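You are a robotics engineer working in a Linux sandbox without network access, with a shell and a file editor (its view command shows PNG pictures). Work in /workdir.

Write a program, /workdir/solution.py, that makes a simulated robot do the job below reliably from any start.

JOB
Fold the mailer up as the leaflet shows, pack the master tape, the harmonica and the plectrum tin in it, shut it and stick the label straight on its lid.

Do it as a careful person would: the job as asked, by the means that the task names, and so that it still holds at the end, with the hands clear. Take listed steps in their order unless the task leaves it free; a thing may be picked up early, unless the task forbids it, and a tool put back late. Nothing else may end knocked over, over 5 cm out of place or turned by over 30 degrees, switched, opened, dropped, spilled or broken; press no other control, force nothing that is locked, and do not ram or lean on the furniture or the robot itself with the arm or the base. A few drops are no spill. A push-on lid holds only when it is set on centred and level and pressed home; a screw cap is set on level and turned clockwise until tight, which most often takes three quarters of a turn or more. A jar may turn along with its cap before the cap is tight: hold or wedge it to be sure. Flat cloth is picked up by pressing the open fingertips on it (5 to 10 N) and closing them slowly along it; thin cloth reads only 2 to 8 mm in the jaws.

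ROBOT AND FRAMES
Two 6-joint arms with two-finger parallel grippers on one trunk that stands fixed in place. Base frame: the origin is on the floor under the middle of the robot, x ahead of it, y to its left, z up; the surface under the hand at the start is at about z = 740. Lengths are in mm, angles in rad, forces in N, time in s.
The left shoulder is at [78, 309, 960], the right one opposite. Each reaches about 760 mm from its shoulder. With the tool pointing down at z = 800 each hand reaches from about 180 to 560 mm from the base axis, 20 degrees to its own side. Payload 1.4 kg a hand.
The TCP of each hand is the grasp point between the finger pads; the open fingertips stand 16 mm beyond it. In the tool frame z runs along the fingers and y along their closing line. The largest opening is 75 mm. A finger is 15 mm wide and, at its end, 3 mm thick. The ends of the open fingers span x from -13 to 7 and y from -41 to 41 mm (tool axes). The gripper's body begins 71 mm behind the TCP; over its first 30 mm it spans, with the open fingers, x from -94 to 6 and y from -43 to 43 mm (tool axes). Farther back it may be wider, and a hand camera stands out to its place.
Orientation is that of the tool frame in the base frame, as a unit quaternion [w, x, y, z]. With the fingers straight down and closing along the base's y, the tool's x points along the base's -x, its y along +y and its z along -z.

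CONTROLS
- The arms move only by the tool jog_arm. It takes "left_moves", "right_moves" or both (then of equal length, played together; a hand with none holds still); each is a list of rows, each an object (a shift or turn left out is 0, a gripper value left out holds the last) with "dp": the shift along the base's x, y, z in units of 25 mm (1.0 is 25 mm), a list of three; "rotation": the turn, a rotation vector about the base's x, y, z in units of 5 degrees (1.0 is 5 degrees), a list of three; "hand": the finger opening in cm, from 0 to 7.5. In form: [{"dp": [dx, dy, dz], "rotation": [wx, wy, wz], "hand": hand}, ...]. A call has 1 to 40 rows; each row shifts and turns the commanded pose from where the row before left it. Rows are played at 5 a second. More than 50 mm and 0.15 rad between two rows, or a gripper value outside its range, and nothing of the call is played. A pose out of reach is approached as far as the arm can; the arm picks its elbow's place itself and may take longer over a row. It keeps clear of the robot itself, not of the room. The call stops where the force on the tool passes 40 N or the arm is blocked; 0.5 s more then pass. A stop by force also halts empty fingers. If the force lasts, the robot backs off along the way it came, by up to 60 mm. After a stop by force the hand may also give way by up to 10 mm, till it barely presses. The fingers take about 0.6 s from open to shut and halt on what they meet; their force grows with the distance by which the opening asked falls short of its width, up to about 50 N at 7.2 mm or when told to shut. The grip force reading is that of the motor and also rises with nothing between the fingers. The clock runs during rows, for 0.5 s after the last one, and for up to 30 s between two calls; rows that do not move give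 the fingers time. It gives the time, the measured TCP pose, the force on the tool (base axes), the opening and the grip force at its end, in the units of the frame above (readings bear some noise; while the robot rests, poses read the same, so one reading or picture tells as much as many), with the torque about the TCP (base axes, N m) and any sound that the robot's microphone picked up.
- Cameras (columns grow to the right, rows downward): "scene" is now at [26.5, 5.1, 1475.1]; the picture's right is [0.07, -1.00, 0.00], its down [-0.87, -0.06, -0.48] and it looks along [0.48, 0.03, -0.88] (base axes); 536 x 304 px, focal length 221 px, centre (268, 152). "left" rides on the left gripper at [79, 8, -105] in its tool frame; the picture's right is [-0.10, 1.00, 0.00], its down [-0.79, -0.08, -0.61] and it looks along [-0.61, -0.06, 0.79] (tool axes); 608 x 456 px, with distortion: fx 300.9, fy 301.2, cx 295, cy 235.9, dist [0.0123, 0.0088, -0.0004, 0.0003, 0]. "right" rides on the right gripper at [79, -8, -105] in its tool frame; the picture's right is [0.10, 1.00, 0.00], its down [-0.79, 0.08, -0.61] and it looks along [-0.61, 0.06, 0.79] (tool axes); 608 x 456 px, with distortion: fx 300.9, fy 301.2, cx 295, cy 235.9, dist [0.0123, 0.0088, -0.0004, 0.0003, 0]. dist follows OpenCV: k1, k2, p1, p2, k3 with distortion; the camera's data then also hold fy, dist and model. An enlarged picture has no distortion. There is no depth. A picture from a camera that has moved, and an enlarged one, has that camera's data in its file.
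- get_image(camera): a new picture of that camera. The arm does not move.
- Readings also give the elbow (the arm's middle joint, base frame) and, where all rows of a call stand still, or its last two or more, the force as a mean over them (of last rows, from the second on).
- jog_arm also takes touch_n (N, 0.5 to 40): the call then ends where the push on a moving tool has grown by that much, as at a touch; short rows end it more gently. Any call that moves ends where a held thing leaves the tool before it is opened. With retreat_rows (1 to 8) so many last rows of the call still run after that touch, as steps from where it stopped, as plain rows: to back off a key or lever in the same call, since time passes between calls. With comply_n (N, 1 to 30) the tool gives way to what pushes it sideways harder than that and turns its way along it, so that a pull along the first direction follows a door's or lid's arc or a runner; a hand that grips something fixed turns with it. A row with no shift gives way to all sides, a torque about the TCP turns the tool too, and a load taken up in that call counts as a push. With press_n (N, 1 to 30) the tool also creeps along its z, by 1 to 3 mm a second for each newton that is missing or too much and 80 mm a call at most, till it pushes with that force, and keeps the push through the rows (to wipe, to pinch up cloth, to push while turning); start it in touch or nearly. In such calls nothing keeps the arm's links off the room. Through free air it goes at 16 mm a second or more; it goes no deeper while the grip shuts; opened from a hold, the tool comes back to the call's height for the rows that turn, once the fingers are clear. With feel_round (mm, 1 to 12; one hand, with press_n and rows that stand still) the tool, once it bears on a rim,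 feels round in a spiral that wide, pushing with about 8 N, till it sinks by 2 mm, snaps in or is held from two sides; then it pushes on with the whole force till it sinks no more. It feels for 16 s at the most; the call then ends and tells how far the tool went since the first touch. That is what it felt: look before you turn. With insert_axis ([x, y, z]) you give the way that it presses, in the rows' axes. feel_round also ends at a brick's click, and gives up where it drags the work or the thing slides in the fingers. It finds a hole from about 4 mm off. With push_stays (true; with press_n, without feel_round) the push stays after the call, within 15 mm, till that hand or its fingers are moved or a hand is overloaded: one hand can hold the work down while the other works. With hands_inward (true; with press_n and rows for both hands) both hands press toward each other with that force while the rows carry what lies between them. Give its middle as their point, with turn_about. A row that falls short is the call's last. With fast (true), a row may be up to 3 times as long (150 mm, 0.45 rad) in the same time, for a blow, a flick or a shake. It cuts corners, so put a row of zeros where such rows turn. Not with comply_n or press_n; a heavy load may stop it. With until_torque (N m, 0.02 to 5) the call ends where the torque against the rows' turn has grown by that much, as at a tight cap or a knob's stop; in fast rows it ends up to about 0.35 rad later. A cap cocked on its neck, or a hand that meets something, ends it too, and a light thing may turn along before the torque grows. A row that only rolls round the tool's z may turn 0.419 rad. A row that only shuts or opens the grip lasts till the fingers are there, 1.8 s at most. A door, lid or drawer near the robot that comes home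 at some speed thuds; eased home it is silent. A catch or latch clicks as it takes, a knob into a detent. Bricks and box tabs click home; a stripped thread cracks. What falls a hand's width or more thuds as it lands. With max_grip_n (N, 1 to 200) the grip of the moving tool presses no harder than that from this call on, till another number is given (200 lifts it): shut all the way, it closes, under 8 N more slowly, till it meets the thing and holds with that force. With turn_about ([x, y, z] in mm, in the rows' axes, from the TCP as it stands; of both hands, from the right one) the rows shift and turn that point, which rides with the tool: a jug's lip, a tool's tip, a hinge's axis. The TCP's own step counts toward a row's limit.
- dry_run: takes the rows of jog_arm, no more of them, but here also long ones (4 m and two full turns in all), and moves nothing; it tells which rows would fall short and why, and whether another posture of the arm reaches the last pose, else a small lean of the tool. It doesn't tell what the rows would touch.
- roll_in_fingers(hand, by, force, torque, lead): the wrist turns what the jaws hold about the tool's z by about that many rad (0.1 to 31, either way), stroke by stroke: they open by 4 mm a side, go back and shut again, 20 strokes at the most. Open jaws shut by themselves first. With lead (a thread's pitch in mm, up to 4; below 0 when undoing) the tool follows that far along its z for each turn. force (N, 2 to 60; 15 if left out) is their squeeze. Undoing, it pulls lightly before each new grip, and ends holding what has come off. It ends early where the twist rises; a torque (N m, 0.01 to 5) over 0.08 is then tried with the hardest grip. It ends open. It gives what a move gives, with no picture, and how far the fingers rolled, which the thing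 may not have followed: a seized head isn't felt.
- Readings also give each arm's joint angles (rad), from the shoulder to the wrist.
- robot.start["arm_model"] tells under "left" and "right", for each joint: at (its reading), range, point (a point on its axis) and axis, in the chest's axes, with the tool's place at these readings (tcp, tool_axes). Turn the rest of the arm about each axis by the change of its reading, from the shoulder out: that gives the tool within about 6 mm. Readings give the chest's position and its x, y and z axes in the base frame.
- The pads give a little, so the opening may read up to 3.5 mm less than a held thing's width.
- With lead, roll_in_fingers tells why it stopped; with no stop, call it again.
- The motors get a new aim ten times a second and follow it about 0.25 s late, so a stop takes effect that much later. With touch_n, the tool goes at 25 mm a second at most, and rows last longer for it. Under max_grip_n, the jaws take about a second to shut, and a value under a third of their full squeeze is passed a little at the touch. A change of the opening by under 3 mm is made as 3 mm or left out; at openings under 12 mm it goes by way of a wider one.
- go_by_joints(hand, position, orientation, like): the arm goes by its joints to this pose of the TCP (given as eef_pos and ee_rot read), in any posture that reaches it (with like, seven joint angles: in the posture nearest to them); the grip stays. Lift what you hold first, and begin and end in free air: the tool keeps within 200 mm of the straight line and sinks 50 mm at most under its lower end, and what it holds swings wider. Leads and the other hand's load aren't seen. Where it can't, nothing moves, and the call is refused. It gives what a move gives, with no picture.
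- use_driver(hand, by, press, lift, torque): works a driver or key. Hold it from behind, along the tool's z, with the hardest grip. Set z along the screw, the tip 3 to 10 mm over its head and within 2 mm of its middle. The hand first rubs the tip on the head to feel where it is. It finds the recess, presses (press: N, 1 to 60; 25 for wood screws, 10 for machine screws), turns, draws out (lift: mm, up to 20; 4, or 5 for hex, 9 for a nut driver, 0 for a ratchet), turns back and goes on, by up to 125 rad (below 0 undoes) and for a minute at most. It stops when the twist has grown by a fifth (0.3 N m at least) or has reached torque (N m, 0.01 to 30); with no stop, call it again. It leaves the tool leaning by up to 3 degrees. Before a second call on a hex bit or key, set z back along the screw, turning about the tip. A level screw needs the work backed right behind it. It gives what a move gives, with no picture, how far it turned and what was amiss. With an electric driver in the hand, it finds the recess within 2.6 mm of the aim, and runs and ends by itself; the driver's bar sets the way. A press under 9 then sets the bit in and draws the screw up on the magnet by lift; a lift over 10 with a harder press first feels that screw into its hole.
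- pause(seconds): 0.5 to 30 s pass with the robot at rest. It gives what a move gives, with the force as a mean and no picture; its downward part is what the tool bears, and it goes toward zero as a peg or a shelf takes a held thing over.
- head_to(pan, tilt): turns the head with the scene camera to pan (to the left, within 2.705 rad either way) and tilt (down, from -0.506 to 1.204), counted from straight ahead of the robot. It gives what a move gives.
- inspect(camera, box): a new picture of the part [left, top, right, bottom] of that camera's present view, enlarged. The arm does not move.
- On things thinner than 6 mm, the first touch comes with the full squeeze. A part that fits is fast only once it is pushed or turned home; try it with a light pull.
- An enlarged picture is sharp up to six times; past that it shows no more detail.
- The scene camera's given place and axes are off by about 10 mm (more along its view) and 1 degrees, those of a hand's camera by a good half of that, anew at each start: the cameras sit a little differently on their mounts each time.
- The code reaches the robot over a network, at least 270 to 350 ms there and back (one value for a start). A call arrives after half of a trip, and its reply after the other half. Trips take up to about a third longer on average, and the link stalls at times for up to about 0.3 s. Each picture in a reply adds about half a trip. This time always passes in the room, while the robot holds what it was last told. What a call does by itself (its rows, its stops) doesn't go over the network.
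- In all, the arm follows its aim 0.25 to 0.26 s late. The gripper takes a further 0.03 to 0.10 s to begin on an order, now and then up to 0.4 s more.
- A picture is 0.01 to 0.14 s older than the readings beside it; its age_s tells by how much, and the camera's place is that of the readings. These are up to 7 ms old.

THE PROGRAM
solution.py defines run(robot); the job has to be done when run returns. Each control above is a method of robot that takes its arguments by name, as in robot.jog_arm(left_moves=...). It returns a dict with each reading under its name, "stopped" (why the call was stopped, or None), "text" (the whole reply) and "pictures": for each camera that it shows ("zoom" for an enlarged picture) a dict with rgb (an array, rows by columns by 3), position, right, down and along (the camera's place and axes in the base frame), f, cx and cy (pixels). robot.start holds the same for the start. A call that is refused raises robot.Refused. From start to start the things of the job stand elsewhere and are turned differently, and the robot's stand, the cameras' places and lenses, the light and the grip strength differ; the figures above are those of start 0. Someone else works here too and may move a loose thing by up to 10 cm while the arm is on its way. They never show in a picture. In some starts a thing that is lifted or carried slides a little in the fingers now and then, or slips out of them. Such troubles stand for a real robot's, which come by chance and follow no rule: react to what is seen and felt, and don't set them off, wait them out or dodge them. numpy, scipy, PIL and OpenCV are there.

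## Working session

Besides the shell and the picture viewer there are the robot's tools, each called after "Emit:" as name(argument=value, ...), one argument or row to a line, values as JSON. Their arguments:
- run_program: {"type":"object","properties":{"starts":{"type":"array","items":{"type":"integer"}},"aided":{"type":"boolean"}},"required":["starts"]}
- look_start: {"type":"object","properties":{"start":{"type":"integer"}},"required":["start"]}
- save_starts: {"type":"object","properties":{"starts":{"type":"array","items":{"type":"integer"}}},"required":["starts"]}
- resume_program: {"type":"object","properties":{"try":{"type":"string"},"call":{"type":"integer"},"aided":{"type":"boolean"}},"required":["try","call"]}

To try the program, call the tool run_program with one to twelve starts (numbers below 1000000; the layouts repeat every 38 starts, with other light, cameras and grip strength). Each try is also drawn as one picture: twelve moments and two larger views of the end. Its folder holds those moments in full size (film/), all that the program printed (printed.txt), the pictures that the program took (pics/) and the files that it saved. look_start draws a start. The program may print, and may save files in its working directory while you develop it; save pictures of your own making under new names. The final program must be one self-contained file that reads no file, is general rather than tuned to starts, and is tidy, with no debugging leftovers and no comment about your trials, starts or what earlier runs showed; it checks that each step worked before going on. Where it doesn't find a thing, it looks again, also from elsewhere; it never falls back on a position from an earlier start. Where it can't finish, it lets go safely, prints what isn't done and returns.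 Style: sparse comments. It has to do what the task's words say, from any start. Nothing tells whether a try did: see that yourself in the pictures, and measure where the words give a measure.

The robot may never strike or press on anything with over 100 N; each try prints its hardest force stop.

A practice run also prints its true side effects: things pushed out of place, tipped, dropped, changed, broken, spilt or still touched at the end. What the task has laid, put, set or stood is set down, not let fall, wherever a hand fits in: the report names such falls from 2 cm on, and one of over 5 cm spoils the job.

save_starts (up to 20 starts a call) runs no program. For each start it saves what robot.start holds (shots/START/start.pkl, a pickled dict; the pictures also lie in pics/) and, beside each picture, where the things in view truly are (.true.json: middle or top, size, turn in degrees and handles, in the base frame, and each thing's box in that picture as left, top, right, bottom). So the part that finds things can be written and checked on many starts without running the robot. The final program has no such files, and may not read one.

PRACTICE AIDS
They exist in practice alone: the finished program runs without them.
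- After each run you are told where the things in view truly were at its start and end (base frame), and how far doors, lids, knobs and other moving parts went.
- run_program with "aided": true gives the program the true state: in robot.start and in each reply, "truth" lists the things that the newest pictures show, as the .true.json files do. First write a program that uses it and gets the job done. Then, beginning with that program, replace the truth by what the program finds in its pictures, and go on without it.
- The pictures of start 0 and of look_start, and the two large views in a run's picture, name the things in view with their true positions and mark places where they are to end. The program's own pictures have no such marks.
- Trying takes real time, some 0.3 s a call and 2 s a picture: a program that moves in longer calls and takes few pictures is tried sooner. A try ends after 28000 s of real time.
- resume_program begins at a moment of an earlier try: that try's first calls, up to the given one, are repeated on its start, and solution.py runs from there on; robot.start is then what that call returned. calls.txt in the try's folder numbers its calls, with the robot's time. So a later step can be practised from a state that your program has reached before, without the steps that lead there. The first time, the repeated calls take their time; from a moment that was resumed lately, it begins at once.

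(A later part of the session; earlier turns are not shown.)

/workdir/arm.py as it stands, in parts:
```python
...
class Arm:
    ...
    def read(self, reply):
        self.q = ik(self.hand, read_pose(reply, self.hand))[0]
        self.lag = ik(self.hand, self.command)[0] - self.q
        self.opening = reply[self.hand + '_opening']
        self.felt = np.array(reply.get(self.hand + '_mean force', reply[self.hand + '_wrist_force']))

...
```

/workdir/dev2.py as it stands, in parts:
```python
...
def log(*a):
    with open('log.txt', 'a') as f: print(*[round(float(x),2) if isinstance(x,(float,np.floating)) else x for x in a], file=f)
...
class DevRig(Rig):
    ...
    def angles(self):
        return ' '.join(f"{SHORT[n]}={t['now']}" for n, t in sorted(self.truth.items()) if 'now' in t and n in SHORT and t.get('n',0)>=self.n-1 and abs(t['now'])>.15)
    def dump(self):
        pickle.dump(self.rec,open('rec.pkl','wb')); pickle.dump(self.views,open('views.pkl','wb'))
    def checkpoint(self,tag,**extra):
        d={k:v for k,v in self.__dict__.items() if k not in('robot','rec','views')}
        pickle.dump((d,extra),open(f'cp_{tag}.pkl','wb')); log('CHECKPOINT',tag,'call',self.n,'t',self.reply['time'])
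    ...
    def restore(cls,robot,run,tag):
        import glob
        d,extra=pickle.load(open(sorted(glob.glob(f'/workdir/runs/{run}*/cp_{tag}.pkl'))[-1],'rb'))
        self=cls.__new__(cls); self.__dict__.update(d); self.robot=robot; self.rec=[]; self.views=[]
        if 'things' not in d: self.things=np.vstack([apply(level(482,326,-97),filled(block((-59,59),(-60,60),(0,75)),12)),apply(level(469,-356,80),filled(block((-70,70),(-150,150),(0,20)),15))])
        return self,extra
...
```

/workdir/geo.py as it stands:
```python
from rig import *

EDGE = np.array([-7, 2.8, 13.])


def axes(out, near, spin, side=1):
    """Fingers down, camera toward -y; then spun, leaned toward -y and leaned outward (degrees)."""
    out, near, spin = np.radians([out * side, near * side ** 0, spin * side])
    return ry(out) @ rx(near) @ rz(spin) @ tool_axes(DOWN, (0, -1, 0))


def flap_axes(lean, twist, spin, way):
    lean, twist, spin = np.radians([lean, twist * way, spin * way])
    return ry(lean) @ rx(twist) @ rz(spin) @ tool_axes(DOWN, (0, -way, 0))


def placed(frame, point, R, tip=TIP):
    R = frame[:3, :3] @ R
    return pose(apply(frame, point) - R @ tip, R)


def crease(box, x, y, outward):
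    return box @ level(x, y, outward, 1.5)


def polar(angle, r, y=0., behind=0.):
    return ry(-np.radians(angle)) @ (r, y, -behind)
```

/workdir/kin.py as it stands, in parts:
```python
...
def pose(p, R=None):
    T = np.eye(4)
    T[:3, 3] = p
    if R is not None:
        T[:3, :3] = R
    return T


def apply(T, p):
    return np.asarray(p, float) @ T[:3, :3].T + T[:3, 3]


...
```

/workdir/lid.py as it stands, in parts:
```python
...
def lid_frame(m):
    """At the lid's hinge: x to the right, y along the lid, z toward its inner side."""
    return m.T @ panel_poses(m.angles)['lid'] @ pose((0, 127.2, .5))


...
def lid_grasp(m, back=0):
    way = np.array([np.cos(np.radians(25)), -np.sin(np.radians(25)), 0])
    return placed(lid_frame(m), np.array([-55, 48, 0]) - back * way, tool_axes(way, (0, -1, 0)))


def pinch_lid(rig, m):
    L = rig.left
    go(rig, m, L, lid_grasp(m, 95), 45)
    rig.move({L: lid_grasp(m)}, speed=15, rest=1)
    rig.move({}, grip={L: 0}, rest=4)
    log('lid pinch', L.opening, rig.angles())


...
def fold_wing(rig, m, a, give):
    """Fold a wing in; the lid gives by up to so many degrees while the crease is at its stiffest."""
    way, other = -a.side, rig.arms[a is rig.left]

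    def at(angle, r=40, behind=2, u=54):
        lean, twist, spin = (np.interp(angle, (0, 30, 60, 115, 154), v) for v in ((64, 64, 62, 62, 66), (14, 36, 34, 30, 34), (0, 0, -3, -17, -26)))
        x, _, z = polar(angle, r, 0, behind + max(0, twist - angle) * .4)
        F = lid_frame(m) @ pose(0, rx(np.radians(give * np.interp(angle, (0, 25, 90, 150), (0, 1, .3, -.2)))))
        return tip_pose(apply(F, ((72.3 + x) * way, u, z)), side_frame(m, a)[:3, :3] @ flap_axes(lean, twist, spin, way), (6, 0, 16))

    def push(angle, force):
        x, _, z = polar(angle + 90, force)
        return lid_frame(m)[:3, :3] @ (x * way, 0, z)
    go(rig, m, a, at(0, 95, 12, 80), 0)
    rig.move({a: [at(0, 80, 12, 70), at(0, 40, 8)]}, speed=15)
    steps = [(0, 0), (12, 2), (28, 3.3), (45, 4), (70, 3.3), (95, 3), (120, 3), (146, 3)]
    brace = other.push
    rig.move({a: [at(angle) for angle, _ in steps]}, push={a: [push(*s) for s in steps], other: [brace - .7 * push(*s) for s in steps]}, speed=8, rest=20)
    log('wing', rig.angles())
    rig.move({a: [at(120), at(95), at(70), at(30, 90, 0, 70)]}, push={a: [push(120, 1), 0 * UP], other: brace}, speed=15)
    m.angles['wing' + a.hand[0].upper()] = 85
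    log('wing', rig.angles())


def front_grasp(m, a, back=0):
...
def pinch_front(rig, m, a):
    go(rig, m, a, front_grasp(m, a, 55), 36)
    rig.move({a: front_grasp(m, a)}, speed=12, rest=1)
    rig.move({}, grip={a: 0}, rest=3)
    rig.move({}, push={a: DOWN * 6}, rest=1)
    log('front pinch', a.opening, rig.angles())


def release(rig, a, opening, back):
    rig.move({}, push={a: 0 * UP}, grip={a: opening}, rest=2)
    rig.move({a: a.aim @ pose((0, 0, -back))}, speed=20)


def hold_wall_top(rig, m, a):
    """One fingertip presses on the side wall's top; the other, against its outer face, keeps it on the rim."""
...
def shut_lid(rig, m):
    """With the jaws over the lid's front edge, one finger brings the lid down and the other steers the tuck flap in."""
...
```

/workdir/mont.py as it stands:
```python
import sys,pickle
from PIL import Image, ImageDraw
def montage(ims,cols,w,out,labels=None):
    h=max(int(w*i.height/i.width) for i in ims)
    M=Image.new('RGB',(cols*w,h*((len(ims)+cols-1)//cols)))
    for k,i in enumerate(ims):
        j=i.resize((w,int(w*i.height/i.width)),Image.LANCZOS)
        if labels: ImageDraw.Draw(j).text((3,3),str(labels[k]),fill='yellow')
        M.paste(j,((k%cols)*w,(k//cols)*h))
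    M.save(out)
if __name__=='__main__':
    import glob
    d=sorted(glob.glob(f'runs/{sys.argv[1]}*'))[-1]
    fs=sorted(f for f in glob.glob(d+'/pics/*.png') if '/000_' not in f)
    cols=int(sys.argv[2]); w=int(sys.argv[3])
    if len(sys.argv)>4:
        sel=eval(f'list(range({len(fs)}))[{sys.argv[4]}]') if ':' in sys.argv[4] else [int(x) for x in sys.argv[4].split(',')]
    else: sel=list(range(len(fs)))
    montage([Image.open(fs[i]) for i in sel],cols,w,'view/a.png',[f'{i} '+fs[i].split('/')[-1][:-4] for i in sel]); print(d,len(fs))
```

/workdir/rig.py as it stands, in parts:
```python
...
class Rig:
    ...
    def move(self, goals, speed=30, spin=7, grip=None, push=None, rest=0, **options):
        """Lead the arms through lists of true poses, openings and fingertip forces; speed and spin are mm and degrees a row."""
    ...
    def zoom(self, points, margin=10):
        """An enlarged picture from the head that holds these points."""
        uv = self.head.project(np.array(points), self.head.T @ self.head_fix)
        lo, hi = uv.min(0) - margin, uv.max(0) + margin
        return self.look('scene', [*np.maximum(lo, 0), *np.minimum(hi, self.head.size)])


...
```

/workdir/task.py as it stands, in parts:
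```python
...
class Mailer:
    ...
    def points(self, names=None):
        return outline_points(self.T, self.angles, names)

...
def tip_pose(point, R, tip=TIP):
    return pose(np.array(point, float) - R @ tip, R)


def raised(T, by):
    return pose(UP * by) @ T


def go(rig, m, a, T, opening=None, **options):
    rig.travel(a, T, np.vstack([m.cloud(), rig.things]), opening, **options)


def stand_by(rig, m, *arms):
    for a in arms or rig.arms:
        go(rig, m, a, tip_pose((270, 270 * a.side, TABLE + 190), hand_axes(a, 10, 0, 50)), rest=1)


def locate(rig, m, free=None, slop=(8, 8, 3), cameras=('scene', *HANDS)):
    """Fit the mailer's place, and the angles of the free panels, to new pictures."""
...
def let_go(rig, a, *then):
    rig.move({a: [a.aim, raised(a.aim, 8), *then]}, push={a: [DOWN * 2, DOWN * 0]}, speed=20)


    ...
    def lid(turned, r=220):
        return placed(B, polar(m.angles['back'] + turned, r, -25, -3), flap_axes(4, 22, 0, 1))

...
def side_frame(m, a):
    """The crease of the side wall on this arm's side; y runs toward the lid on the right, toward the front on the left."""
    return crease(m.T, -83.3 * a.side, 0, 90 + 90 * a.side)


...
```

View /workdir/view/a.png

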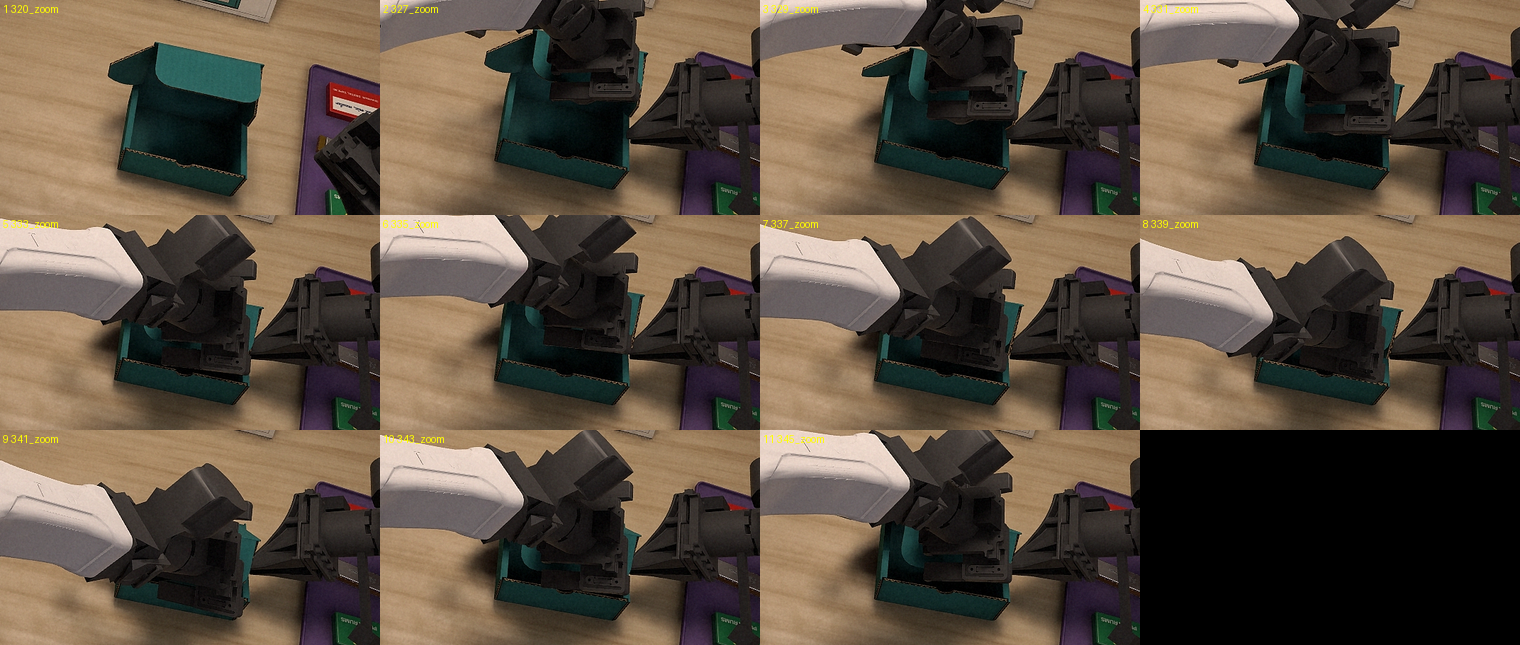

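```bash
cd /workdir; cat > solution.py <<'E'
import sys
sys.path.insert(0,'/workdir')
from dev2 import *
import task, lid
from lid import *
task.log=lid.log=log
def run(robot):
    g,e=DevRig.restore(robot,'042','wings'); L,R=g.arms; m=e['m']; a=L; rig=g; give=12
    try:
        m.angles.update(wingL=0,lid=-1)
        pinch_front(g,m,R)
        way, other = -a.side, rig.arms[a is rig.left]
        def at(angle, r=40, behind=2, u=54):
            lean, twist, spin = (np.interp(angle, (0, 30, 60, 115, 154), v) for v in ((64, 64, 62, 62, 66), (14, 36, 34, 30, 34), (0, 0, -3, -17, -26)))
            x, _, z = polar(angle, r, 0, behind + max(0, twist - angle) * .4)
            F = lid_frame(m) @ pose(0, rx(np.radians(give * np.interp(angle, (0, 25, 90, 150), (0, 1, .3, -.2)))))
            return tip_pose(apply(F, ((72.3 + x) * way, u, z)), side_frame(m, a)[:3, :3] @ flap_axes(lean, twist, spin, way), (6, 0, 16))
        def push(angle, force):
            x, _, z = polar(angle + 90, force)
            return lid_frame(m)[:3, :3] @ (x * way, 0, z)
        go(rig, m, a, at(0, 95, 12, 80), 0)
        rig.move({a: [at(0, 80, 12, 70), at(0, 40, 8)]}, speed=15)
        steps = [(0, 0), (12, 2), (28, 3.3), (45, 4), (58,4), (70, 3.3), (95, 3), (120, 3), (146, 3)]
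        brace = other.push
        for s in steps:
            rig.move({a: at(s[0])}, push={a: push(*s), other: brace - .7 * push(*s)}, speed=8, rest=2)
            g.zoom(m.points())
            f=lambda T:apply(inv(lid_frame(m))@T,(6,0,16))+(72.3,0,0)
            t=g.truth['mailer']
            log(s,f(a.at),f(a.aim),a.felt,'R',apply(R.at,TIP)-apply(R.aim,TIP),t['centre'],t['yaw'],t['tilt'],g.angles())
    finally: g.dump()
E
```

```text
(no output)
```

Emit:
resume_program(
  try="042_start21",
  call=252,
  aided=true,
)

```text
start 21: the program ran to its end; ended at 677 s after 24 calls; force stops 0; side effects: post box front is still touched; post box left dust is still touched; picture: runs/044_start21/film.png
truly, at the start (base frame, mm): mailer middle [402.0, -11.0, 741.0], turned -102.0 degrees; master tape middle [550.0, -368.0, 752.0], turned 83.0 degrees; mailer inside top [406.0, -12.0, 743.0], turned -102.0 degrees; harmonica middle [455.0, -352.0, 753.0], turned 76.0 degrees; plectrum tin middle [369.0, -336.0, 752.0], turned 86.0 degrees; label middle [439.0, 334.0, 815.0], turned -97.0 degrees; label feeder middle [476.0, 329.0, 777.0], turned -97.0 degrees; mailer left inner wall middle [443.0, 181.0, 741.0], turned to 0.0 degrees (shut 90.0, open 0.0); purple post tray middle [463.0, -353.0, 746.0], turned 80.0 degrees; mailer left wall top middle [435.0, 144.0, 741.0], turned to 0.0 degrees (shut 90.0, open 0.0); mailer left front ear middle [335.0, 111.0, 741.0], turned to -0.0 degrees (shut 90.0, open 0.0); mailer left outer wall middle [427.0, 106.0, 741.0], turned to -0.0 degrees (shut 90.0, open 0.0); mailer right inner wall middle [362.0, -203.0, 741.0], turned to 0.0 degrees (shut 90.0, open 0.0); mailer front wall middle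 [313.0, 8.0, 741.0], turned to 0.0 degrees (shut 90.0, open 0.0); mailer left back ear middle [513.0, 74.0, 741.0], turned to 0.0 degrees (shut 90.0, open 0.0)
truly, at the end (base frame, mm): mailer middle [410.0, -102.0, 742.0], turned -96.0 degrees; master tape middle [551.0, -372.0, 752.0], turned 85.0 degrees; mailer inside top [414.0, -102.0, 743.0], turned -96.0 degrees; harmonica middle [456.0, -358.0, 753.0], turned 78.0 degrees; plectrum tin middle [370.0, -345.0, 752.0], turned 88.0 degrees; label middle [439.0, 334.0, 815.0], turned -97.0 degrees; mailer left lid wing middle [452.0, -15.0, 866.0], turned to 45.3 degrees (shut 90.0, open 0.0); mailer front wall middle [354.0, -96.0, 777.0], turned to 90.4 degrees (shut 90.0, open 0.0); mailer right inner wall middle [402.0, -178.0, 779.0], turned to 97.6 degrees (shut 90.0, open 0.0); mailer right wall top middle [402.0, -181.0, 813.0], turned to 81.8 degrees (shut 90.0, open 0.0); mailer right outer wall middle [401.0, -185.0, 777.0], turned to 89.7 degrees (shut 90.0, open 0.0); mailer lid middle [461.0, -107.0, 867.0], turned to 2.7 degrees (shut 90.0, open 0.0); mailer left wall top middle [419.0, -22.0, 813.0], turned to 88.2 degrees (shut 90.0, open 0.0); mailer tuck flap middle [427.0, -103.0, 915.0], turned to 98.5 degrees (shut 90.0, open 0.0); mailer right lid wing middle [428.0, -175.0, 865.0], turned to 92.0 degrees (shut 90.0, open 0.0); mailer left inner wall middle [418.0, -26.0, 778.0], turned to 91.2 degrees (shut 90.0, open 0.0)
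truly, parts that move: mailer left inner wall turns from 90 (shut) to 0 (open) degrees: 0 at the start, 0 to 91.2 on the way, 91.2 at the end; mailer left wall top turns from 90 (shut) to 0 (open) degrees: 0 at the start, 0 to 88.3 on the way, 88.2 at the end; mailer left front ear turns from 90 (shut) to 0 (open) degrees: -0 at the start, -0 to 89.5 on the way, 89.5 at the end; mailer left outer wall turns from 90 (shut) to 0 (open) degrees: -0 at the start, -0 to 89.6 on the way, 89.6 at the end; mailer right inner wall turns from 90 (shut) to 0 (open) degrees: 0 at the start, 0 to 97.6 on the way, 97.6 at the end; mailer front wall turns from 90 (shut) to 0 (open) degrees: 0 at the start, 0 to 90.6 on the way, 90.4 at the end; mailer left back ear turns from 90 (shut) to 0 (open) degrees: 0 at the start, 0 to 0 on the way, 0 at the end; mailer right wall top turns from 90 (shut) to 0 (open) degrees: 81.9 at the start, 81.8 to 81.9 on the way, 81.8 at the end
```

```bash
cd /workdir; grep -v ^travel $(ls -d runs/* | tail -1)/log.txt | sed -E 's/ (fear|bear|outer|top|inner)[LR]=[-0-9.]+//g'; python3 mont.py 044 3 420 1:7
```

```text
front pinch 2.4 back=89.4 front=89.0 wingR=92.1
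(0, 0) [-38.7  46.3  -7.1] [-40.   54.   -7.6] [ 2.7 -0.3 -0.9] R [-4.  -3.7 -5.3] [419.0, -100.0, 743.0] -95.0 1 back=89.5 front=89.0 wingL=-1.3 wingR=92.1
(12, 2) [-39.9  46.8  14. ] [-40.4  53.5   7.5] [ 3.5  0.9 -1.3] R [-3.3 -4.3 -5.6] [419.0, -100.0, 744.0] -95.0 2 front=90.1 wingL=9.6 wingR=92.1
(28, 3.3) [-32.5  44.1  36.4] [-37.5  49.9  25.3] [ 3.1  0.9 -1.5] R [-3.3 -3.9 -5.4] [419.0, -99.0, 744.0] -95.0 2 front=90.4 wingL=33.7 wingR=92.1
(45, 4) [-23.4  42.8  45.9] [-29.7  48.9  35.3] [ 3.5  1.1 -1.6] R [-3.4 -3.4 -5.1] [419.0, -99.0, 744.0] -95.0 2 front=90.5 wingL=50.7
(58, 4) [-15.9  46.5  47.9] [-22.9  49.1  39.8] [ 1.2  2.4 -1.9] R [-3.6 -3.4 -5.2] [419.0, -99.0, 744.0] -95.0 2 front=90.5 wingL=60.2
(70, 3.3) [-10.2  53.   43.1] [-15.6  49.7  42.5] [ 0.5  2.4 -1.3] R [-4.  -3.3 -5.3] [419.0, -99.0, 744.0] -95.0 2 front=90.6 wingL=63.7 lid=3.9
(95, 3) [-1.6 57.6 29.8] [ 1.5 51.8 42.9] [0.1 4.3 1.5] R [-7.1 -3.  -6.1] [416.0, -99.0, 743.0] -95.0 2 front=90.6 wingL=56.3 lid=3.8
(120, 3) [10.7 61.5 19.2] [18.3 53.6 36.2] [-0.9  5.2  1.4] R [-11.2  -3.4  -5.8] [411.0, -100.0, 742.0] -96.0 0 front=90.6 wingL=39.9 lid=3.5 wingR=92.1 tuck=98.7
(146, 3) [23.7 58.3  6. ] [32.  54.8 22.1] [-0.8  4.   2. ] R [-12.3  -4.3  -6.4] [410.0, -102.0, 742.0] -96.0 0 front=90.4 wingL=45.3 lid=2.7 wingR=92.0 tuck=98.5
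runs/044_start21 10
```

View /workdir/view/a.png

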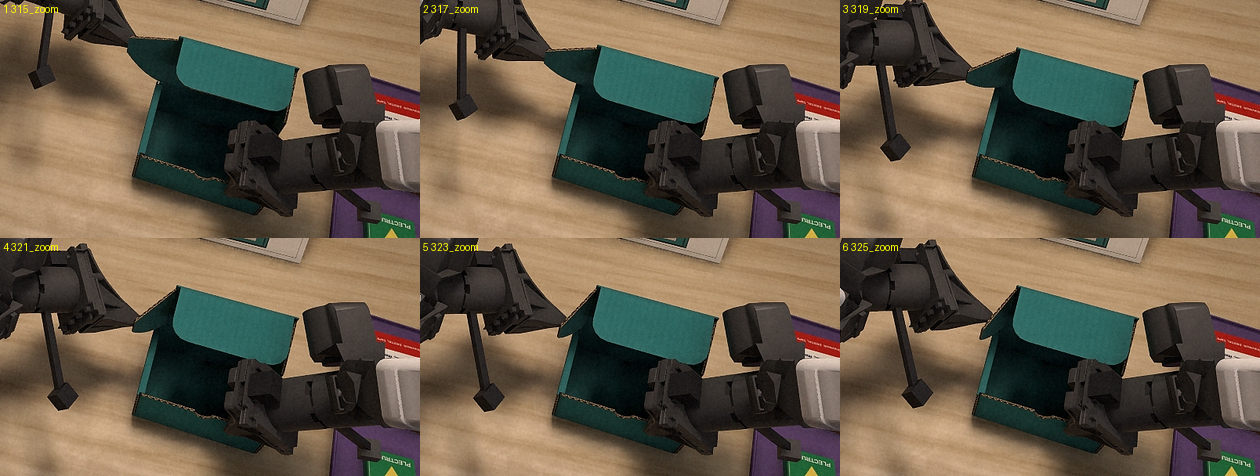

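```bash
cd /workdir; python3 - <<'E'
s=open('solution.py').read()
s=s.replace("""        way, other""","""        pinch_lid(g,m); m.angles['lid']=-28
        g.move({L:lid_grasp(m)},push={L:m.T[:3,1]*3.5,R:R.push-m.T[:3,1]*2.5},speed=6,spin=4,rest=5); log('back',g.angles())
        m.angles['lid']=-12
        g.move({L:lid_grasp(m)},push={L:0*UP,R:DOWN*6},speed=6,spin=4)
        release(g,L,45,95); g.zoom(m.points()); log('back',g.angles())
        way, other""").replace("give=12","give=8").replace("(12, 2), (28, 3.3), (45, 4), (58,4), (70, 3.3), (95, 3), (120, 3), (146, 3)","(12, 1.5), (28, 2.3), (45, 2.5), (58,2.7), (70, 3), (95, 3), (120, 3), (146, 3)").replace("r=40,","r=43,")
s=s.replace("    finally","""        rig.move({a: [at(120), at(95), at(70), at(30, 90, 0, 70)]}, push={a: [push(120, 1), 0 * UP], other: brace}, speed=15)
        release(g,R,36,55); stand_by(g,m); m.angles['wingL']=90
        log(locate(g,m,dict(lid=8,tuck=8,wingL=8,wingR=8),cameras=('scene',)), g.truth['mailer'],g.angles())
        g.checkpoint('wings',m=m)
    finally""")
open('solution.py','w').write(s)
E
```

```text
(no output)
```

Emit:
resume_program(
  try="042_start21",
  call=252,
  aided=true,
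)

```text
start 21: the program ran to its end; ended at 708 s after 38 calls; force stops 0; side effects: none; picture: runs/045_start21/film.png
truly, at the start (base frame, mm): mailer middle [402.0, -11.0, 741.0], turned -102.0 degrees; master tape middle [550.0, -368.0, 752.0], turned 83.0 degrees; mailer inside top [406.0, -12.0, 743.0], turned -102.0 degrees; harmonica middle [455.0, -352.0, 753.0], turned 76.0 degrees; plectrum tin middle [369.0, -336.0, 752.0], turned 86.0 degrees; label middle [439.0, 334.0, 815.0], turned -97.0 degrees; label feeder middle [476.0, 329.0, 777.0], turned -97.0 degrees; mailer left inner wall middle [443.0, 181.0, 741.0], turned to 0.0 degrees (shut 90.0, open 0.0); purple post tray middle [463.0, -353.0, 746.0], turned 80.0 degrees; mailer left wall top middle [435.0, 144.0, 741.0], turned to 0.0 degrees (shut 90.0, open 0.0); mailer left front ear middle [335.0, 111.0, 741.0], turned to -0.0 degrees (shut 90.0, open 0.0); mailer left outer wall middle [427.0, 106.0, 741.0], turned to -0.0 degrees (shut 90.0, open 0.0); mailer right inner wall middle [362.0, -203.0, 741.0], turned to 0.0 degrees (shut 90.0, open 0.0); mailer front wall middle [313.0, 8.0, 741.0], turned to 0.0 degrees (shut 90.0, open 0.0); mailer left back ear middle [513.0, 74.0, 741.0], turned to 0.0 degrees (shut 90.0, open 0.0)
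truly, at the end (base frame, mm): mailer middle [408.0, -99.0, 741.0], turned -93.0 degrees; master tape middle [551.0, -372.0, 752.0], turned 85.0 degrees; mailer inside top [412.0, -99.0, 743.0], turned -93.0 degrees; harmonica middle [456.0, -358.0, 753.0], turned 78.0 degrees; plectrum tin middle [370.0, -345.0, 752.0], turned 88.0 degrees; label middle [439.0, 334.0, 815.0], turned -97.0 degrees; mailer right lid wing middle [437.0, -171.0, 869.0], turned to 92.0 degrees (shut 90.0, open 0.0); mailer right wall top middle [404.0, -179.0, 813.0], turned to 81.5 degrees (shut 90.0, open 0.0); mailer right outer wall middle [404.0, -182.0, 777.0], turned to 89.7 degrees (shut 90.0, open 0.0); mailer right inner wall middle [405.0, -175.0, 779.0], turned to 97.9 degrees (shut 90.0, open 0.0); mailer tuck flap middle [439.0, -100.0, 920.0], turned to 97.2 degrees (shut 90.0, open 0.0); mailer front wall middle [352.0, -96.0, 777.0], turned to 90.3 degrees (shut 90.0, open 0.0); mailer lid middle [467.0, -102.0, 867.0], turned to -4.5 degrees (shut 90.0, open 0.0); label feeder middle [476.0, 329.0, 777.0], turned -97.0 degrees; purple post tray middle [464.0, -359.0, 746.0], turned 82.0 degrees; mailer back wall middle [464.0, -102.0, 777.0], turned to 90.9 degrees (shut 90.0, open 0.0)
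truly, parts that move: mailer left inner wall turns from 90 (shut) to 0 (open) degrees: 0 at the start, 0 to 91.3 on the way, 91.3 at the end; mailer left wall top turns from 90 (shut) to 0 (open) degrees: 0 at the start, 0 to 88.3 on the way, 88.1 at the end; mailer left front ear turns from 90 (shut) to 0 (open) degrees: -0 at the start, -0 to 89.5 on the way, 89.5 at the end; mailer left outer wall turns from 90 (shut) to 0 (open) degrees: -0 at the start, -0 to 89.6 on the way, 89.6 at the end; mailer right inner wall turns from 90 (shut) to 0 (open) degrees: 0 at the start, 0 to 97.9 on the way, 97.9 at the end; mailer front wall turns from 90 (shut) to 0 (open) degrees: 0 at the start, 0 to 91.1 on the way, 90.3 at the end; mailer left back ear turns from 90 (shut) to 0 (open) degrees: 0 at the start, 0 to 0 on the way, 0 at the end; mailer right wall top turns from 90 (shut) to 0 (open) degrees: 81.9 at the start, 81.5 to 81.9 on the way, 81.5 at the end
```

```bash
cd /workdir; grep -v ^travel $(ls -d runs/* | tail -1)/log.txt | sed -E 's/ (fear|bear|outer|top|inner)[LR]=[-0-9.]+//g'
```

```text
front pinch 2.4 back=89.4 front=89.0 wingR=92.1
lid pinch 2.4 front=88.5 wingL=2.1 lid=-1.9 tuck=98.5
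back back=85.9 front=88.2 wingL=2.5 lid=-22.1 tuck=98.5
back back=88.9 front=88.6 wingL=-1.3 wingR=92.1
(0, 0) [-39.5  46.4  -5.9] [-43.   54.   -7.6] [ 3.  -0.9 -1.3] R [-2.9 -4.4 -5. ] [421.0, -101.0, 742.0] -95.0 1 back=89.2 front=88.7 wingL=-1.3 wingR=92.1
(12, 1.5) [-44.3  48.2   8.8] [-43.4  53.7   6.4] [ 3.2  1.5 -1.4] R [-2.2 -4.6 -4.9] [421.0, -101.0, 743.0] -95.0 2 back=89.9 front=89.6 wingL=5.5 wingR=92.1
(28, 2.3) [-40.8  45.1  26. ] [-40.1  51.3  23.2] [ 3.3  2.6 -1.3] R [-3.4 -4.5 -4.5] [420.0, -101.0, 743.0] -95.0 1 front=89.8 wingL=21.9 wingR=92.1
(45, 2.5) [-28.   43.2  40.3] [-31.8  50.5  34.7] [ 2.8  2.2 -1.5] R [-3.7 -5.  -4.4] [420.0, -102.0, 743.0] -96.0 1 front=89.8 wingL=43.0
(58, 2.7) [-21.5  45.7  43.8] [-24.5  50.6  40.1] [ 2.4  1.9 -2.2] R [-2.8 -4.7 -3.8] [420.0, -102.0, 744.0] -96.0 2 front=90.4 wingL=49.4
(70, 3) [-13.4  47.2  46.4] [-16.6  51.   43.5] [-0.1  2.9 -1.6] R [-3.  -4.8 -4.3] [420.0, -102.0, 744.0] -96.0 2 front=90.4 wingL=59.9 lid=-5.9
(95, 3) [ 1.4 59.1 36. ] [ 1.8 52.4 44.9] [0.6 3.4 1.4] R [-5.2 -4.  -4.9] [418.0, -100.0, 745.0] -95.0 3 front=91.1 wingL=39.7 lid=2.5 wingR=92.1 tuck=98.4
(120, 3) [13.1 59.2 25. ] [19.8 53.7 38.6] [-0.6  5.1  1.2] R [-7.3 -4.4 -4.9] [416.0, -102.0, 743.0] -96.0 2 front=90.8 wingL=40.0 lid=1.7 wingR=92.1 tuck=98.4
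(146, 3) [25.8 56.1  8.8] [34.5 54.6 24.4] [-2.   4.   1.5] R [-10.   -4.9  -4.7] [412.0, -102.0, 742.0] -96.0 0 front=90.1 wingL=45.9 lid=-1.2 wingR=92.0 tuck=98.3
locate [ 420.5 -101.9] -92.04 {'lid': -11, 'tuck': 96, 'wingL': 90, 'wingR': 91} moved [ 2.6 -9.3  1.4] sd [1.8 2.2 0.6 3.4 6.3 6.  1.2] 143 425
0.34 {'name': 'mailer', 'centre': [408.0, -99.0, 741.0], 'size': [166.0, 113.0, 3.0], 'yaw': -93.0, 'tilt': 0, 'foot_top_z': [740.0, 743.0], 'n': 290} front=90.3 lid=-4.5 wingR=92.0 tuck=97.2
CHECKPOINT wings call 290 t 707.2
```

```bash
cd /workdir; python3 - <<'E'
s=open('solution.py').read()
a=s.index("        pinch_lid(g,m)"); b=s.index("        way, other")
s=s[:a]+s[b:]
s=s.replace("F = lid_frame(m) @ pose(0, rx(np.radians(give * np.interp(angle, (0, 25, 90, 150), (0, 1, .3, -.2)))))","F = lid_frame(m) @ pose((2*way, 0, np.interp(angle, (0, 25, 95, 125, 150), (0, 11, 13, 6, 0))))")
s=s.replace("polar(angle + 90, force)","polar(angle + 82, force)").replace("(12, 1.5), (28, 2.3), (45, 2.5), (58,2.7), (70, 3), (95, 3), (120, 3), (146, 3)","(12, 1.5), (28, 2.3), (45, 2.8), (58,3.2), (70, 3.5), (82,3.5), (95, 3.5), (120, 3.5), (146, 3.5)").replace("u=54","u=62").replace("r=43","r=42")
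open('solution.py','w').write(s)
E
```

```text
(no output)
```

Emit:
resume_program(
  try="042_start21",
  call=252,
  aided=true,
)

```text
start 21: the program ran to its end; ended at 693 s after 32 calls; force stops 0; side effects: none; picture: runs/046_start21/film.png
truly, at the start (base frame, mm): mailer middle [402.0, -11.0, 741.0], turned -102.0 degrees; master tape middle [550.0, -368.0, 752.0], turned 83.0 degrees; mailer inside top [406.0, -12.0, 743.0], turned -102.0 degrees; harmonica middle [455.0, -352.0, 753.0], turned 76.0 degrees; plectrum tin middle [369.0, -336.0, 752.0], turned 86.0 degrees; label middle [439.0, 334.0, 815.0], turned -97.0 degrees; label feeder middle [476.0, 329.0, 777.0], turned -97.0 degrees; mailer left inner wall middle [443.0, 181.0, 741.0], turned to 0.0 degrees (shut 90.0, open 0.0); purple post tray middle [463.0, -353.0, 746.0], turned 80.0 degrees; mailer left wall top middle [435.0, 144.0, 741.0], turned to 0.0 degrees (shut 90.0, open 0.0); mailer left front ear middle [335.0, 111.0, 741.0], turned to -0.0 degrees (shut 90.0, open 0.0); mailer left outer wall middle [427.0, 106.0, 741.0], turned to -0.0 degrees (shut 90.0, open 0.0); mailer right inner wall middle [362.0, -203.0, 741.0], turned to 0.0 degrees (shut 90.0, open 0.0); mailer front wall middle [313.0, 8.0, 741.0], turned to 0.0 degrees (shut 90.0, open 0.0); mailer left back ear middle [513.0, 74.0, 741.0], turned to 0.0 degrees (shut 90.0, open 0.0)
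truly, at the end (base frame, mm): mailer middle [417.0, -100.0, 741.0], turned -95.0 degrees; master tape middle [551.0, -372.0, 752.0], turned 85.0 degrees; mailer inside top [421.0, -100.0, 743.0], turned -95.0 degrees; harmonica middle [456.0, -358.0, 753.0], turned 78.0 degrees; plectrum tin middle [370.0, -345.0, 752.0], turned 88.0 degrees; label middle [439.0, 334.0, 815.0], turned -97.0 degrees; mailer right wall top middle [410.0, -179.0, 813.0], turned to 81.6 degrees (shut 90.0, open 0.0); mailer right lid wing middle [444.0, -173.0, 868.0], turned to 92.1 degrees (shut 90.0, open 0.0); mailer right outer wall middle [410.0, -183.0, 777.0], turned to 89.7 degrees (shut 90.0, open 0.0); mailer right inner wall middle [411.0, -176.0, 779.0], turned to 97.7 degrees (shut 90.0, open 0.0); mailer tuck flap middle [447.0, -102.0, 918.0], turned to 98.5 degrees (shut 90.0, open 0.0); mailer front wall middle [360.0, -95.0, 777.0], turned to 89.0 degrees (shut 90.0, open 0.0); mailer lid middle [476.0, -105.0, 867.0], turned to -1.0 degrees (shut 90.0, open 0.0); label feeder middle [476.0, 329.0, 777.0], turned -97.0 degrees; purple post tray middle [464.0, -359.0, 746.0], turned 82.0 degrees; mailer back wall middle [474.0, -104.0, 777.0], turned to 89.1 degrees (shut 90.0, open 0.0)
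truly, parts that move: mailer left inner wall turns from 90 (shut) to 0 (open) degrees: 0 at the start, 0 to 91.3 on the way, 91.3 at the end; mailer left wall top turns from 90 (shut) to 0 (open) degrees: 0 at the start, 0 to 88.3 on the way, 88.1 at the end; mailer left front ear turns from 90 (shut) to 0 (open) degrees: -0 at the start, -0 to 89.5 on the way, 89.5 at the end; mailer left outer wall turns from 90 (shut) to 0 (open) degrees: -0 at the start, -0 to 89.6 on the way, 89.6 at the end; mailer right inner wall turns from 90 (shut) to 0 (open) degrees: 0 at the start, 0 to 97.7 on the way, 97.7 at the end; mailer front wall turns from 90 (shut) to 0 (open) degrees: 0 at the start, 0 to 90.7 on the way, 89 at the end; mailer left back ear turns from 90 (shut) to 0 (open) degrees: 0 at the start, 0 to 0 on the way, 0 at the end; mailer right wall top turns from 90 (shut) to 0 (open) degrees: 81.9 at the start, 81.6 to 81.9 on the way, 81.6 at the end
```

```bash
cd /workdir; grep -v ^travel $(ls -d runs/* | tail -1)/log.txt | sed -E 's/ (fear|bear|outer|top|inner)[LR]=[-0-9.]+//g'
```

```text
front pinch 2.4 back=89.4 front=89.0 wingR=92.1
(0, 0) [-41.3  54.9  -6.6] [-44.   62.   -7.6] [ 2.9 -0.3 -0.8] R [-3.7 -3.7 -4.3] [420.0, -99.0, 743.0] -95.0 1 back=89.5 front=89.0 wingL=-1.3 wingR=92.1
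(12, 1.5) [-45.2  56.4  11.5] [-44.4  62.    7.8] [ 3.1  1.2 -1.3] R [-3.5 -4.  -4.1] [419.0, -99.0, 743.0] -95.0 2 back=90.2 front=89.7 wingL=6.5 wingR=92.1
(28, 2.3) [-41.2  54.5  32.4] [-41.2  62.   26.7] [ 3.   1.9 -1.1] R [-3.6 -4.1 -4.2] [419.0, -100.0, 744.0] -95.0 2 front=90.3 wingL=25.6 wingR=92.1
(45, 2.8) [-31.2  53.2  47.2] [-33.1  62.   39.9] [ 3.5  1.1 -1.6] R [-3.7 -3.9 -4.1] [419.0, -100.0, 744.0] -95.0 2 front=90.5 wingL=44.4 wingR=92.1
(58, 3.2) [-20.6  59.6  52.9] [-26.   62.   46.5] [ 3.   1.3 -1.9] R [-3.5 -3.7 -3.9] [419.0, -99.0, 744.0] -94.0 3 front=90.7 wingL=56.6 wingR=92.1
(70, 3.5) [-12.1  59.9  58.5] [-18.2  62.   51.1] [0.2 2.9 0.2] R [-3.1 -3.6 -3.7] [419.0, -99.0, 744.0] -94.0 3 front=90.7 wingL=70.6 wingR=92.1
(82, 3.5) [-5.7 63.7 55.6] [-9.8 62.  53.9] [-1.2  3.2  1.1] R [-3.5 -3.7 -4. ] [419.0, -99.0, 744.0] -95.0 3 front=90.7 wingL=77.6 lid=3.8 tuck=98.5
(95, 3.5) [ 6.1 62.4 58.9] [-0.3 62.  55. ] [-1.9  3.2  1. ] R [-3.7 -3.5 -3.9] [419.0, -100.0, 744.0] -95.0 2 front=90.1 wingL=94.7 lid=1.1 tuck=98.5
(120, 3.5) [20.9 61.3 45. ] [17.3 62.  44.5] [-2.4  3.   1.1] R [-6.4 -3.1 -4.7] [417.0, -100.0, 742.0] -96.0 0 front=88.9 wingL=114.0 lid=-1.6 tuck=98.5
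(146, 3.5) [30.5 59.7 22.4] [31.7 62.  26.1] [-3.4  3.8  1.9] R [-6.3 -3.  -3.5] [417.0, -100.0, 742.0] -96.0 0 front=88.8 wingL=134.2 lid=-7.0 tuck=98.5
locate [ 422.7 -101.1] -94.77 {'lid': 1, 'tuck': 94, 'wingL': 90, 'wingR': 93} moved [ 1.7 -7.1 -1.4] sd [1.7 1.9 0.3 0.4 6.4 7.1 1. ] 325 460
0.71 {'name': 'mailer', 'centre': [417.0, -100.0, 741.0], 'size': [166.0, 113.0, 3.0], 'yaw': -95.0, 'tilt': 0, 'foot_top_z': [740.0, 743.0], 'n': 284} front=89.0 lid=-1.0 wingR=92.1 tuck=98.5
CHECKPOINT wings call 284 t 692.3
```

```bash
cd /workdir; python3 - <<'E'
s=open('lid.py').read()
s=s.replace("F = lid_frame(m) @ pose(0, rx(np.radians(give * np.interp(angle, (0, 25, 90, 150), (0, 1, .3, -.2)))))","F = lid_frame(m) @ pose((0, 0, give * np.interp(angle, (0, 25, 95, 125, 155), (0, .85, 1, .45, -.2))))")
s=s.replace("the lid gives by up to so many degrees while the crease is at its stiffest.","its crease gives forward by up to so many mm.")
s=s.replace("def at(angle, r=40, behind=2, u=54):","def at(angle, r=44, behind=2, u=62):").replace("at(0, 40, 8)","at(0, 44, 8)")
s=s.replace("""        x, _, z = polar(angle + 90, force)
        return lid_frame""","""        x, _, z = polar(angle + 82, force)
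        return lid_frame""")
s=s.replace("(12, 2), (28, 3.3), (45, 4), (70, 3.3), (95, 3), (120, 3), (146, 3)","(12, 1.5), (28, 2.5), (45, 3), (70, 3.5), (95, 3.5), (120, 3.5), (152, 3.5)")
open('lid.py','w').write(s)
E
cat > solution.py <<'E'
import sys
sys.path.insert(0,'/workdir')
from dev2 import *
import task, lid
from lid import *
task.log=lid.log=log
def run(robot):
    g,e=DevRig.restore(robot,'046','wings'); L,R=g.arms; m=e['m']
    try:
        hold_wall_top(g,m,R); shut_lid(g,m); let_go(g,R,raised(R.aim,50)); stand_by(g,m); g.zoom(m.points()); log(g.angles())
        g.checkpoint('shut',m=m)
    finally: g.dump()
E
```

```text
(no output)
```

Emit:
resume_program(
  try="046_start21",
  call=284,
  aided=true,
)

```text
start 21: the program ran to its end; ended at 749 s after 30 calls; force stops 0; side effects: none; picture: runs/047_start21/film.png
truly, at the start (base frame, mm): mailer middle [402.0, -11.0, 741.0], turned -102.0 degrees; master tape middle [550.0, -368.0, 752.0], turned 83.0 degrees; mailer inside top [406.0, -12.0, 743.0], turned -102.0 degrees; harmonica middle [455.0, -352.0, 753.0], turned 76.0 degrees; plectrum tin middle [369.0, -336.0, 752.0], turned 86.0 degrees; label middle [439.0, 334.0, 815.0], turned -97.0 degrees; label feeder middle [476.0, 329.0, 777.0], turned -97.0 degrees; mailer left inner wall middle [443.0, 181.0, 741.0], turned to 0.0 degrees (shut 90.0, open 0.0); purple post tray middle [463.0, -353.0, 746.0], turned 80.0 degrees; mailer left wall top middle [435.0, 144.0, 741.0], turned to 0.0 degrees (shut 90.0, open 0.0); mailer left front ear middle [335.0, 111.0, 741.0], turned to -0.0 degrees (shut 90.0, open 0.0); mailer left outer wall middle [427.0, 106.0, 741.0], turned to -0.0 degrees (shut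 90.0, open 0.0); mailer right inner wall middle [362.0, -203.0, 741.0], turned to 0.0 degrees (shut 90.0, open 0.0); mailer front wall middle [313.0, 8.0, 741.0], turned to 0.0 degrees (shut 90.0, open 0.0); mailer left back ear middle [513.0, 74.0, 741.0], turned to 0.0 degrees (shut 90.0, open 0.0)
truly, at the end (base frame, mm): mailer middle [346.0, -69.0, 742.0], turned -94.0 degrees; master tape middle [551.0, -372.0, 752.0], turned 85.0 degrees; mailer inside top [350.0, -69.0, 743.0], turned -94.0 degrees; harmonica middle [456.0, -358.0, 753.0], turned 78.0 degrees; plectrum tin middle [370.0, -345.0, 752.0], turned 88.0 degrees; label middle [439.0, 334.0, 815.0], turned -97.0 degrees; mailer right lid wing middle [363.0, -141.0, 863.0], turned to 91.8 degrees (shut 90.0, open 0.0); mailer right wall top middle [340.0, -149.0, 813.0], turned to 81.8 degrees (shut 90.0, open 0.0); mailer right outer wall middle [340.0, -152.0, 777.0], turned to 89.7 degrees (shut 90.0, open 0.0); mailer tuck flap middle [356.0, -69.0, 912.0], turned to 98.7 degrees (shut 90.0, open 0.0); mailer right inner wall middle [340.0, -145.0, 779.0], turned to 97.6 degrees (shut 90.0, open 0.0); mailer lid middle [394.0, -72.0, 867.0], turned to 6.8 degrees (shut 90.0, open 0.0); mailer front wall middle [289.0, -65.0, 777.0], turned to 89.5 degrees (shut 90.0, open 0.0); label feeder middle [476.0, 329.0, 777.0], turned -97.0 degrees; mailer back wall middle [401.0, -72.0, 777.0], turned to 90.9 degrees (shut 90.0, open 0.0); mailer left lid wing middle [375.0, 12.0, 863.0], turned to 67.8 degrees (shut 90.0, open 0.0)
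truly, parts that move: mailer left inner wall turns from 90 (shut) to 0 (open) degrees: 0 at the start, 0 to 91.3 on the way, 91.3 at the end; mailer left wall top turns from 90 (shut) to 0 (open) degrees: 0 at the start, 0 to 95.3 on the way, 94.9 at the end; mailer left front ear turns from 90 (shut) to 0 (open) degrees: -0 at the start, -0 to -0 on the way, -0 at the end; mailer left outer wall turns from 90 (shut) to 0 (open) degrees: -0 at the start, -0 to 89.6 on the way, 89.6 at the end; mailer right inner wall turns from 90 (shut) to 0 (open) degrees: 0 at the start, 0 to 97.7 on the way, 97.6 at the end; mailer front wall turns from 90 (shut) to 0 (open) degrees: 0 at the start, 0 to 90.7 on the way, 89.5 at the end; mailer left back ear turns from 90 (shut) to 0 (open) degrees: 0 at the start, 0 to 0 on the way, 0 at the end; mailer right wall top turns from 90 (shut) to 0 (open) degrees: 81.9 at the start, 81.6 to 81.9 on the way, 81.8 at the end
```

```bash
cd /workdir; grep -v ^travel $(ls -d runs/* | tail -1)/log.txt | sed -E 's/ (fear|bear|outer|top|inner)[LR]=[-0-9.]+//g'; python3 mont.py 047 4 380 1:
```

```text
top back=89.2 front=89.2 lid=-1.0 wingR=92.1 tuck=98.5
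(0, 84, 12, 75, 0) 74.9 [ 1.1 -0.1 -1.2] back=89.3 front=89.3 wingL=71.6 lid=1.3 wingR=92.1 tuck=98.5
(15, 82, 10, 75, 3) 74.9 [-3.2 -1.7 -3.5] front=89.3 wingL=71.5 lid=12.4 wingR=92.1 tuck=98.4
(30, 78, 10, 75, 3.5) 74.9 [ 9.  -3.3  4.3] front=89.4 wingL=70.7 lid=15.8 wingR=92.1 tuck=98.4
(52, 74, 16, 75, 3) 74.9 [25.7 -6.9 23.1] front=89.4 wingL=69.6 lid=18.8 wingR=92.1 tuck=98.4
(52, 74, 16, 40, 2.5) 64.8 [16.9 -5.3 11.9] front=89.4 wingL=69.3 lid=17.7 wingR=92.1 tuck=99.7
(60, 73, 21, 40, 2.3) 64.0 [22.  -6.  19.9] front=89.4 wingL=69.2 lid=19.1 wingR=92.1 tuck=104.5
(70, 76, 25, 40, 2.3) 64.0 [30.8 -6.1 31.1] back=91.1 front=89.4 wingL=69.0 lid=19.2 wingR=92.1 tuck=110.2
(71, 78, 22, 75, 2.5) 74.9 [37.8 -6.7 33.3] back=91.1 front=89.4 wingL=68.7 lid=19.4 wingR=92.1 tuck=98.6
(80, 88, 8, 75, 3) 74.9 [47.2 -6.8 27.6] front=89.4 wingL=68.2 lid=19.1 wingR=92.0 tuck=98.4
(90, 96, 0, 75, 5) 74.9 [58.  -9.3 32.3] back=91.1 front=89.4 wingL=67.9 lid=19.0 wingR=92.0 tuck=98.4
back=91.1 wingL=67.9 lid=19.1 wingR=92.0 tuck=98.5
back=91.1 wingL=67.8 lid=4.4 wingR=92.0 tuck=103.0
back=90.9 front=89.5 lid=6.8 wingR=91.8 tuck=98.7
CHECKPOINT shut call 314 t 748.5
runs/047_start21 12
```

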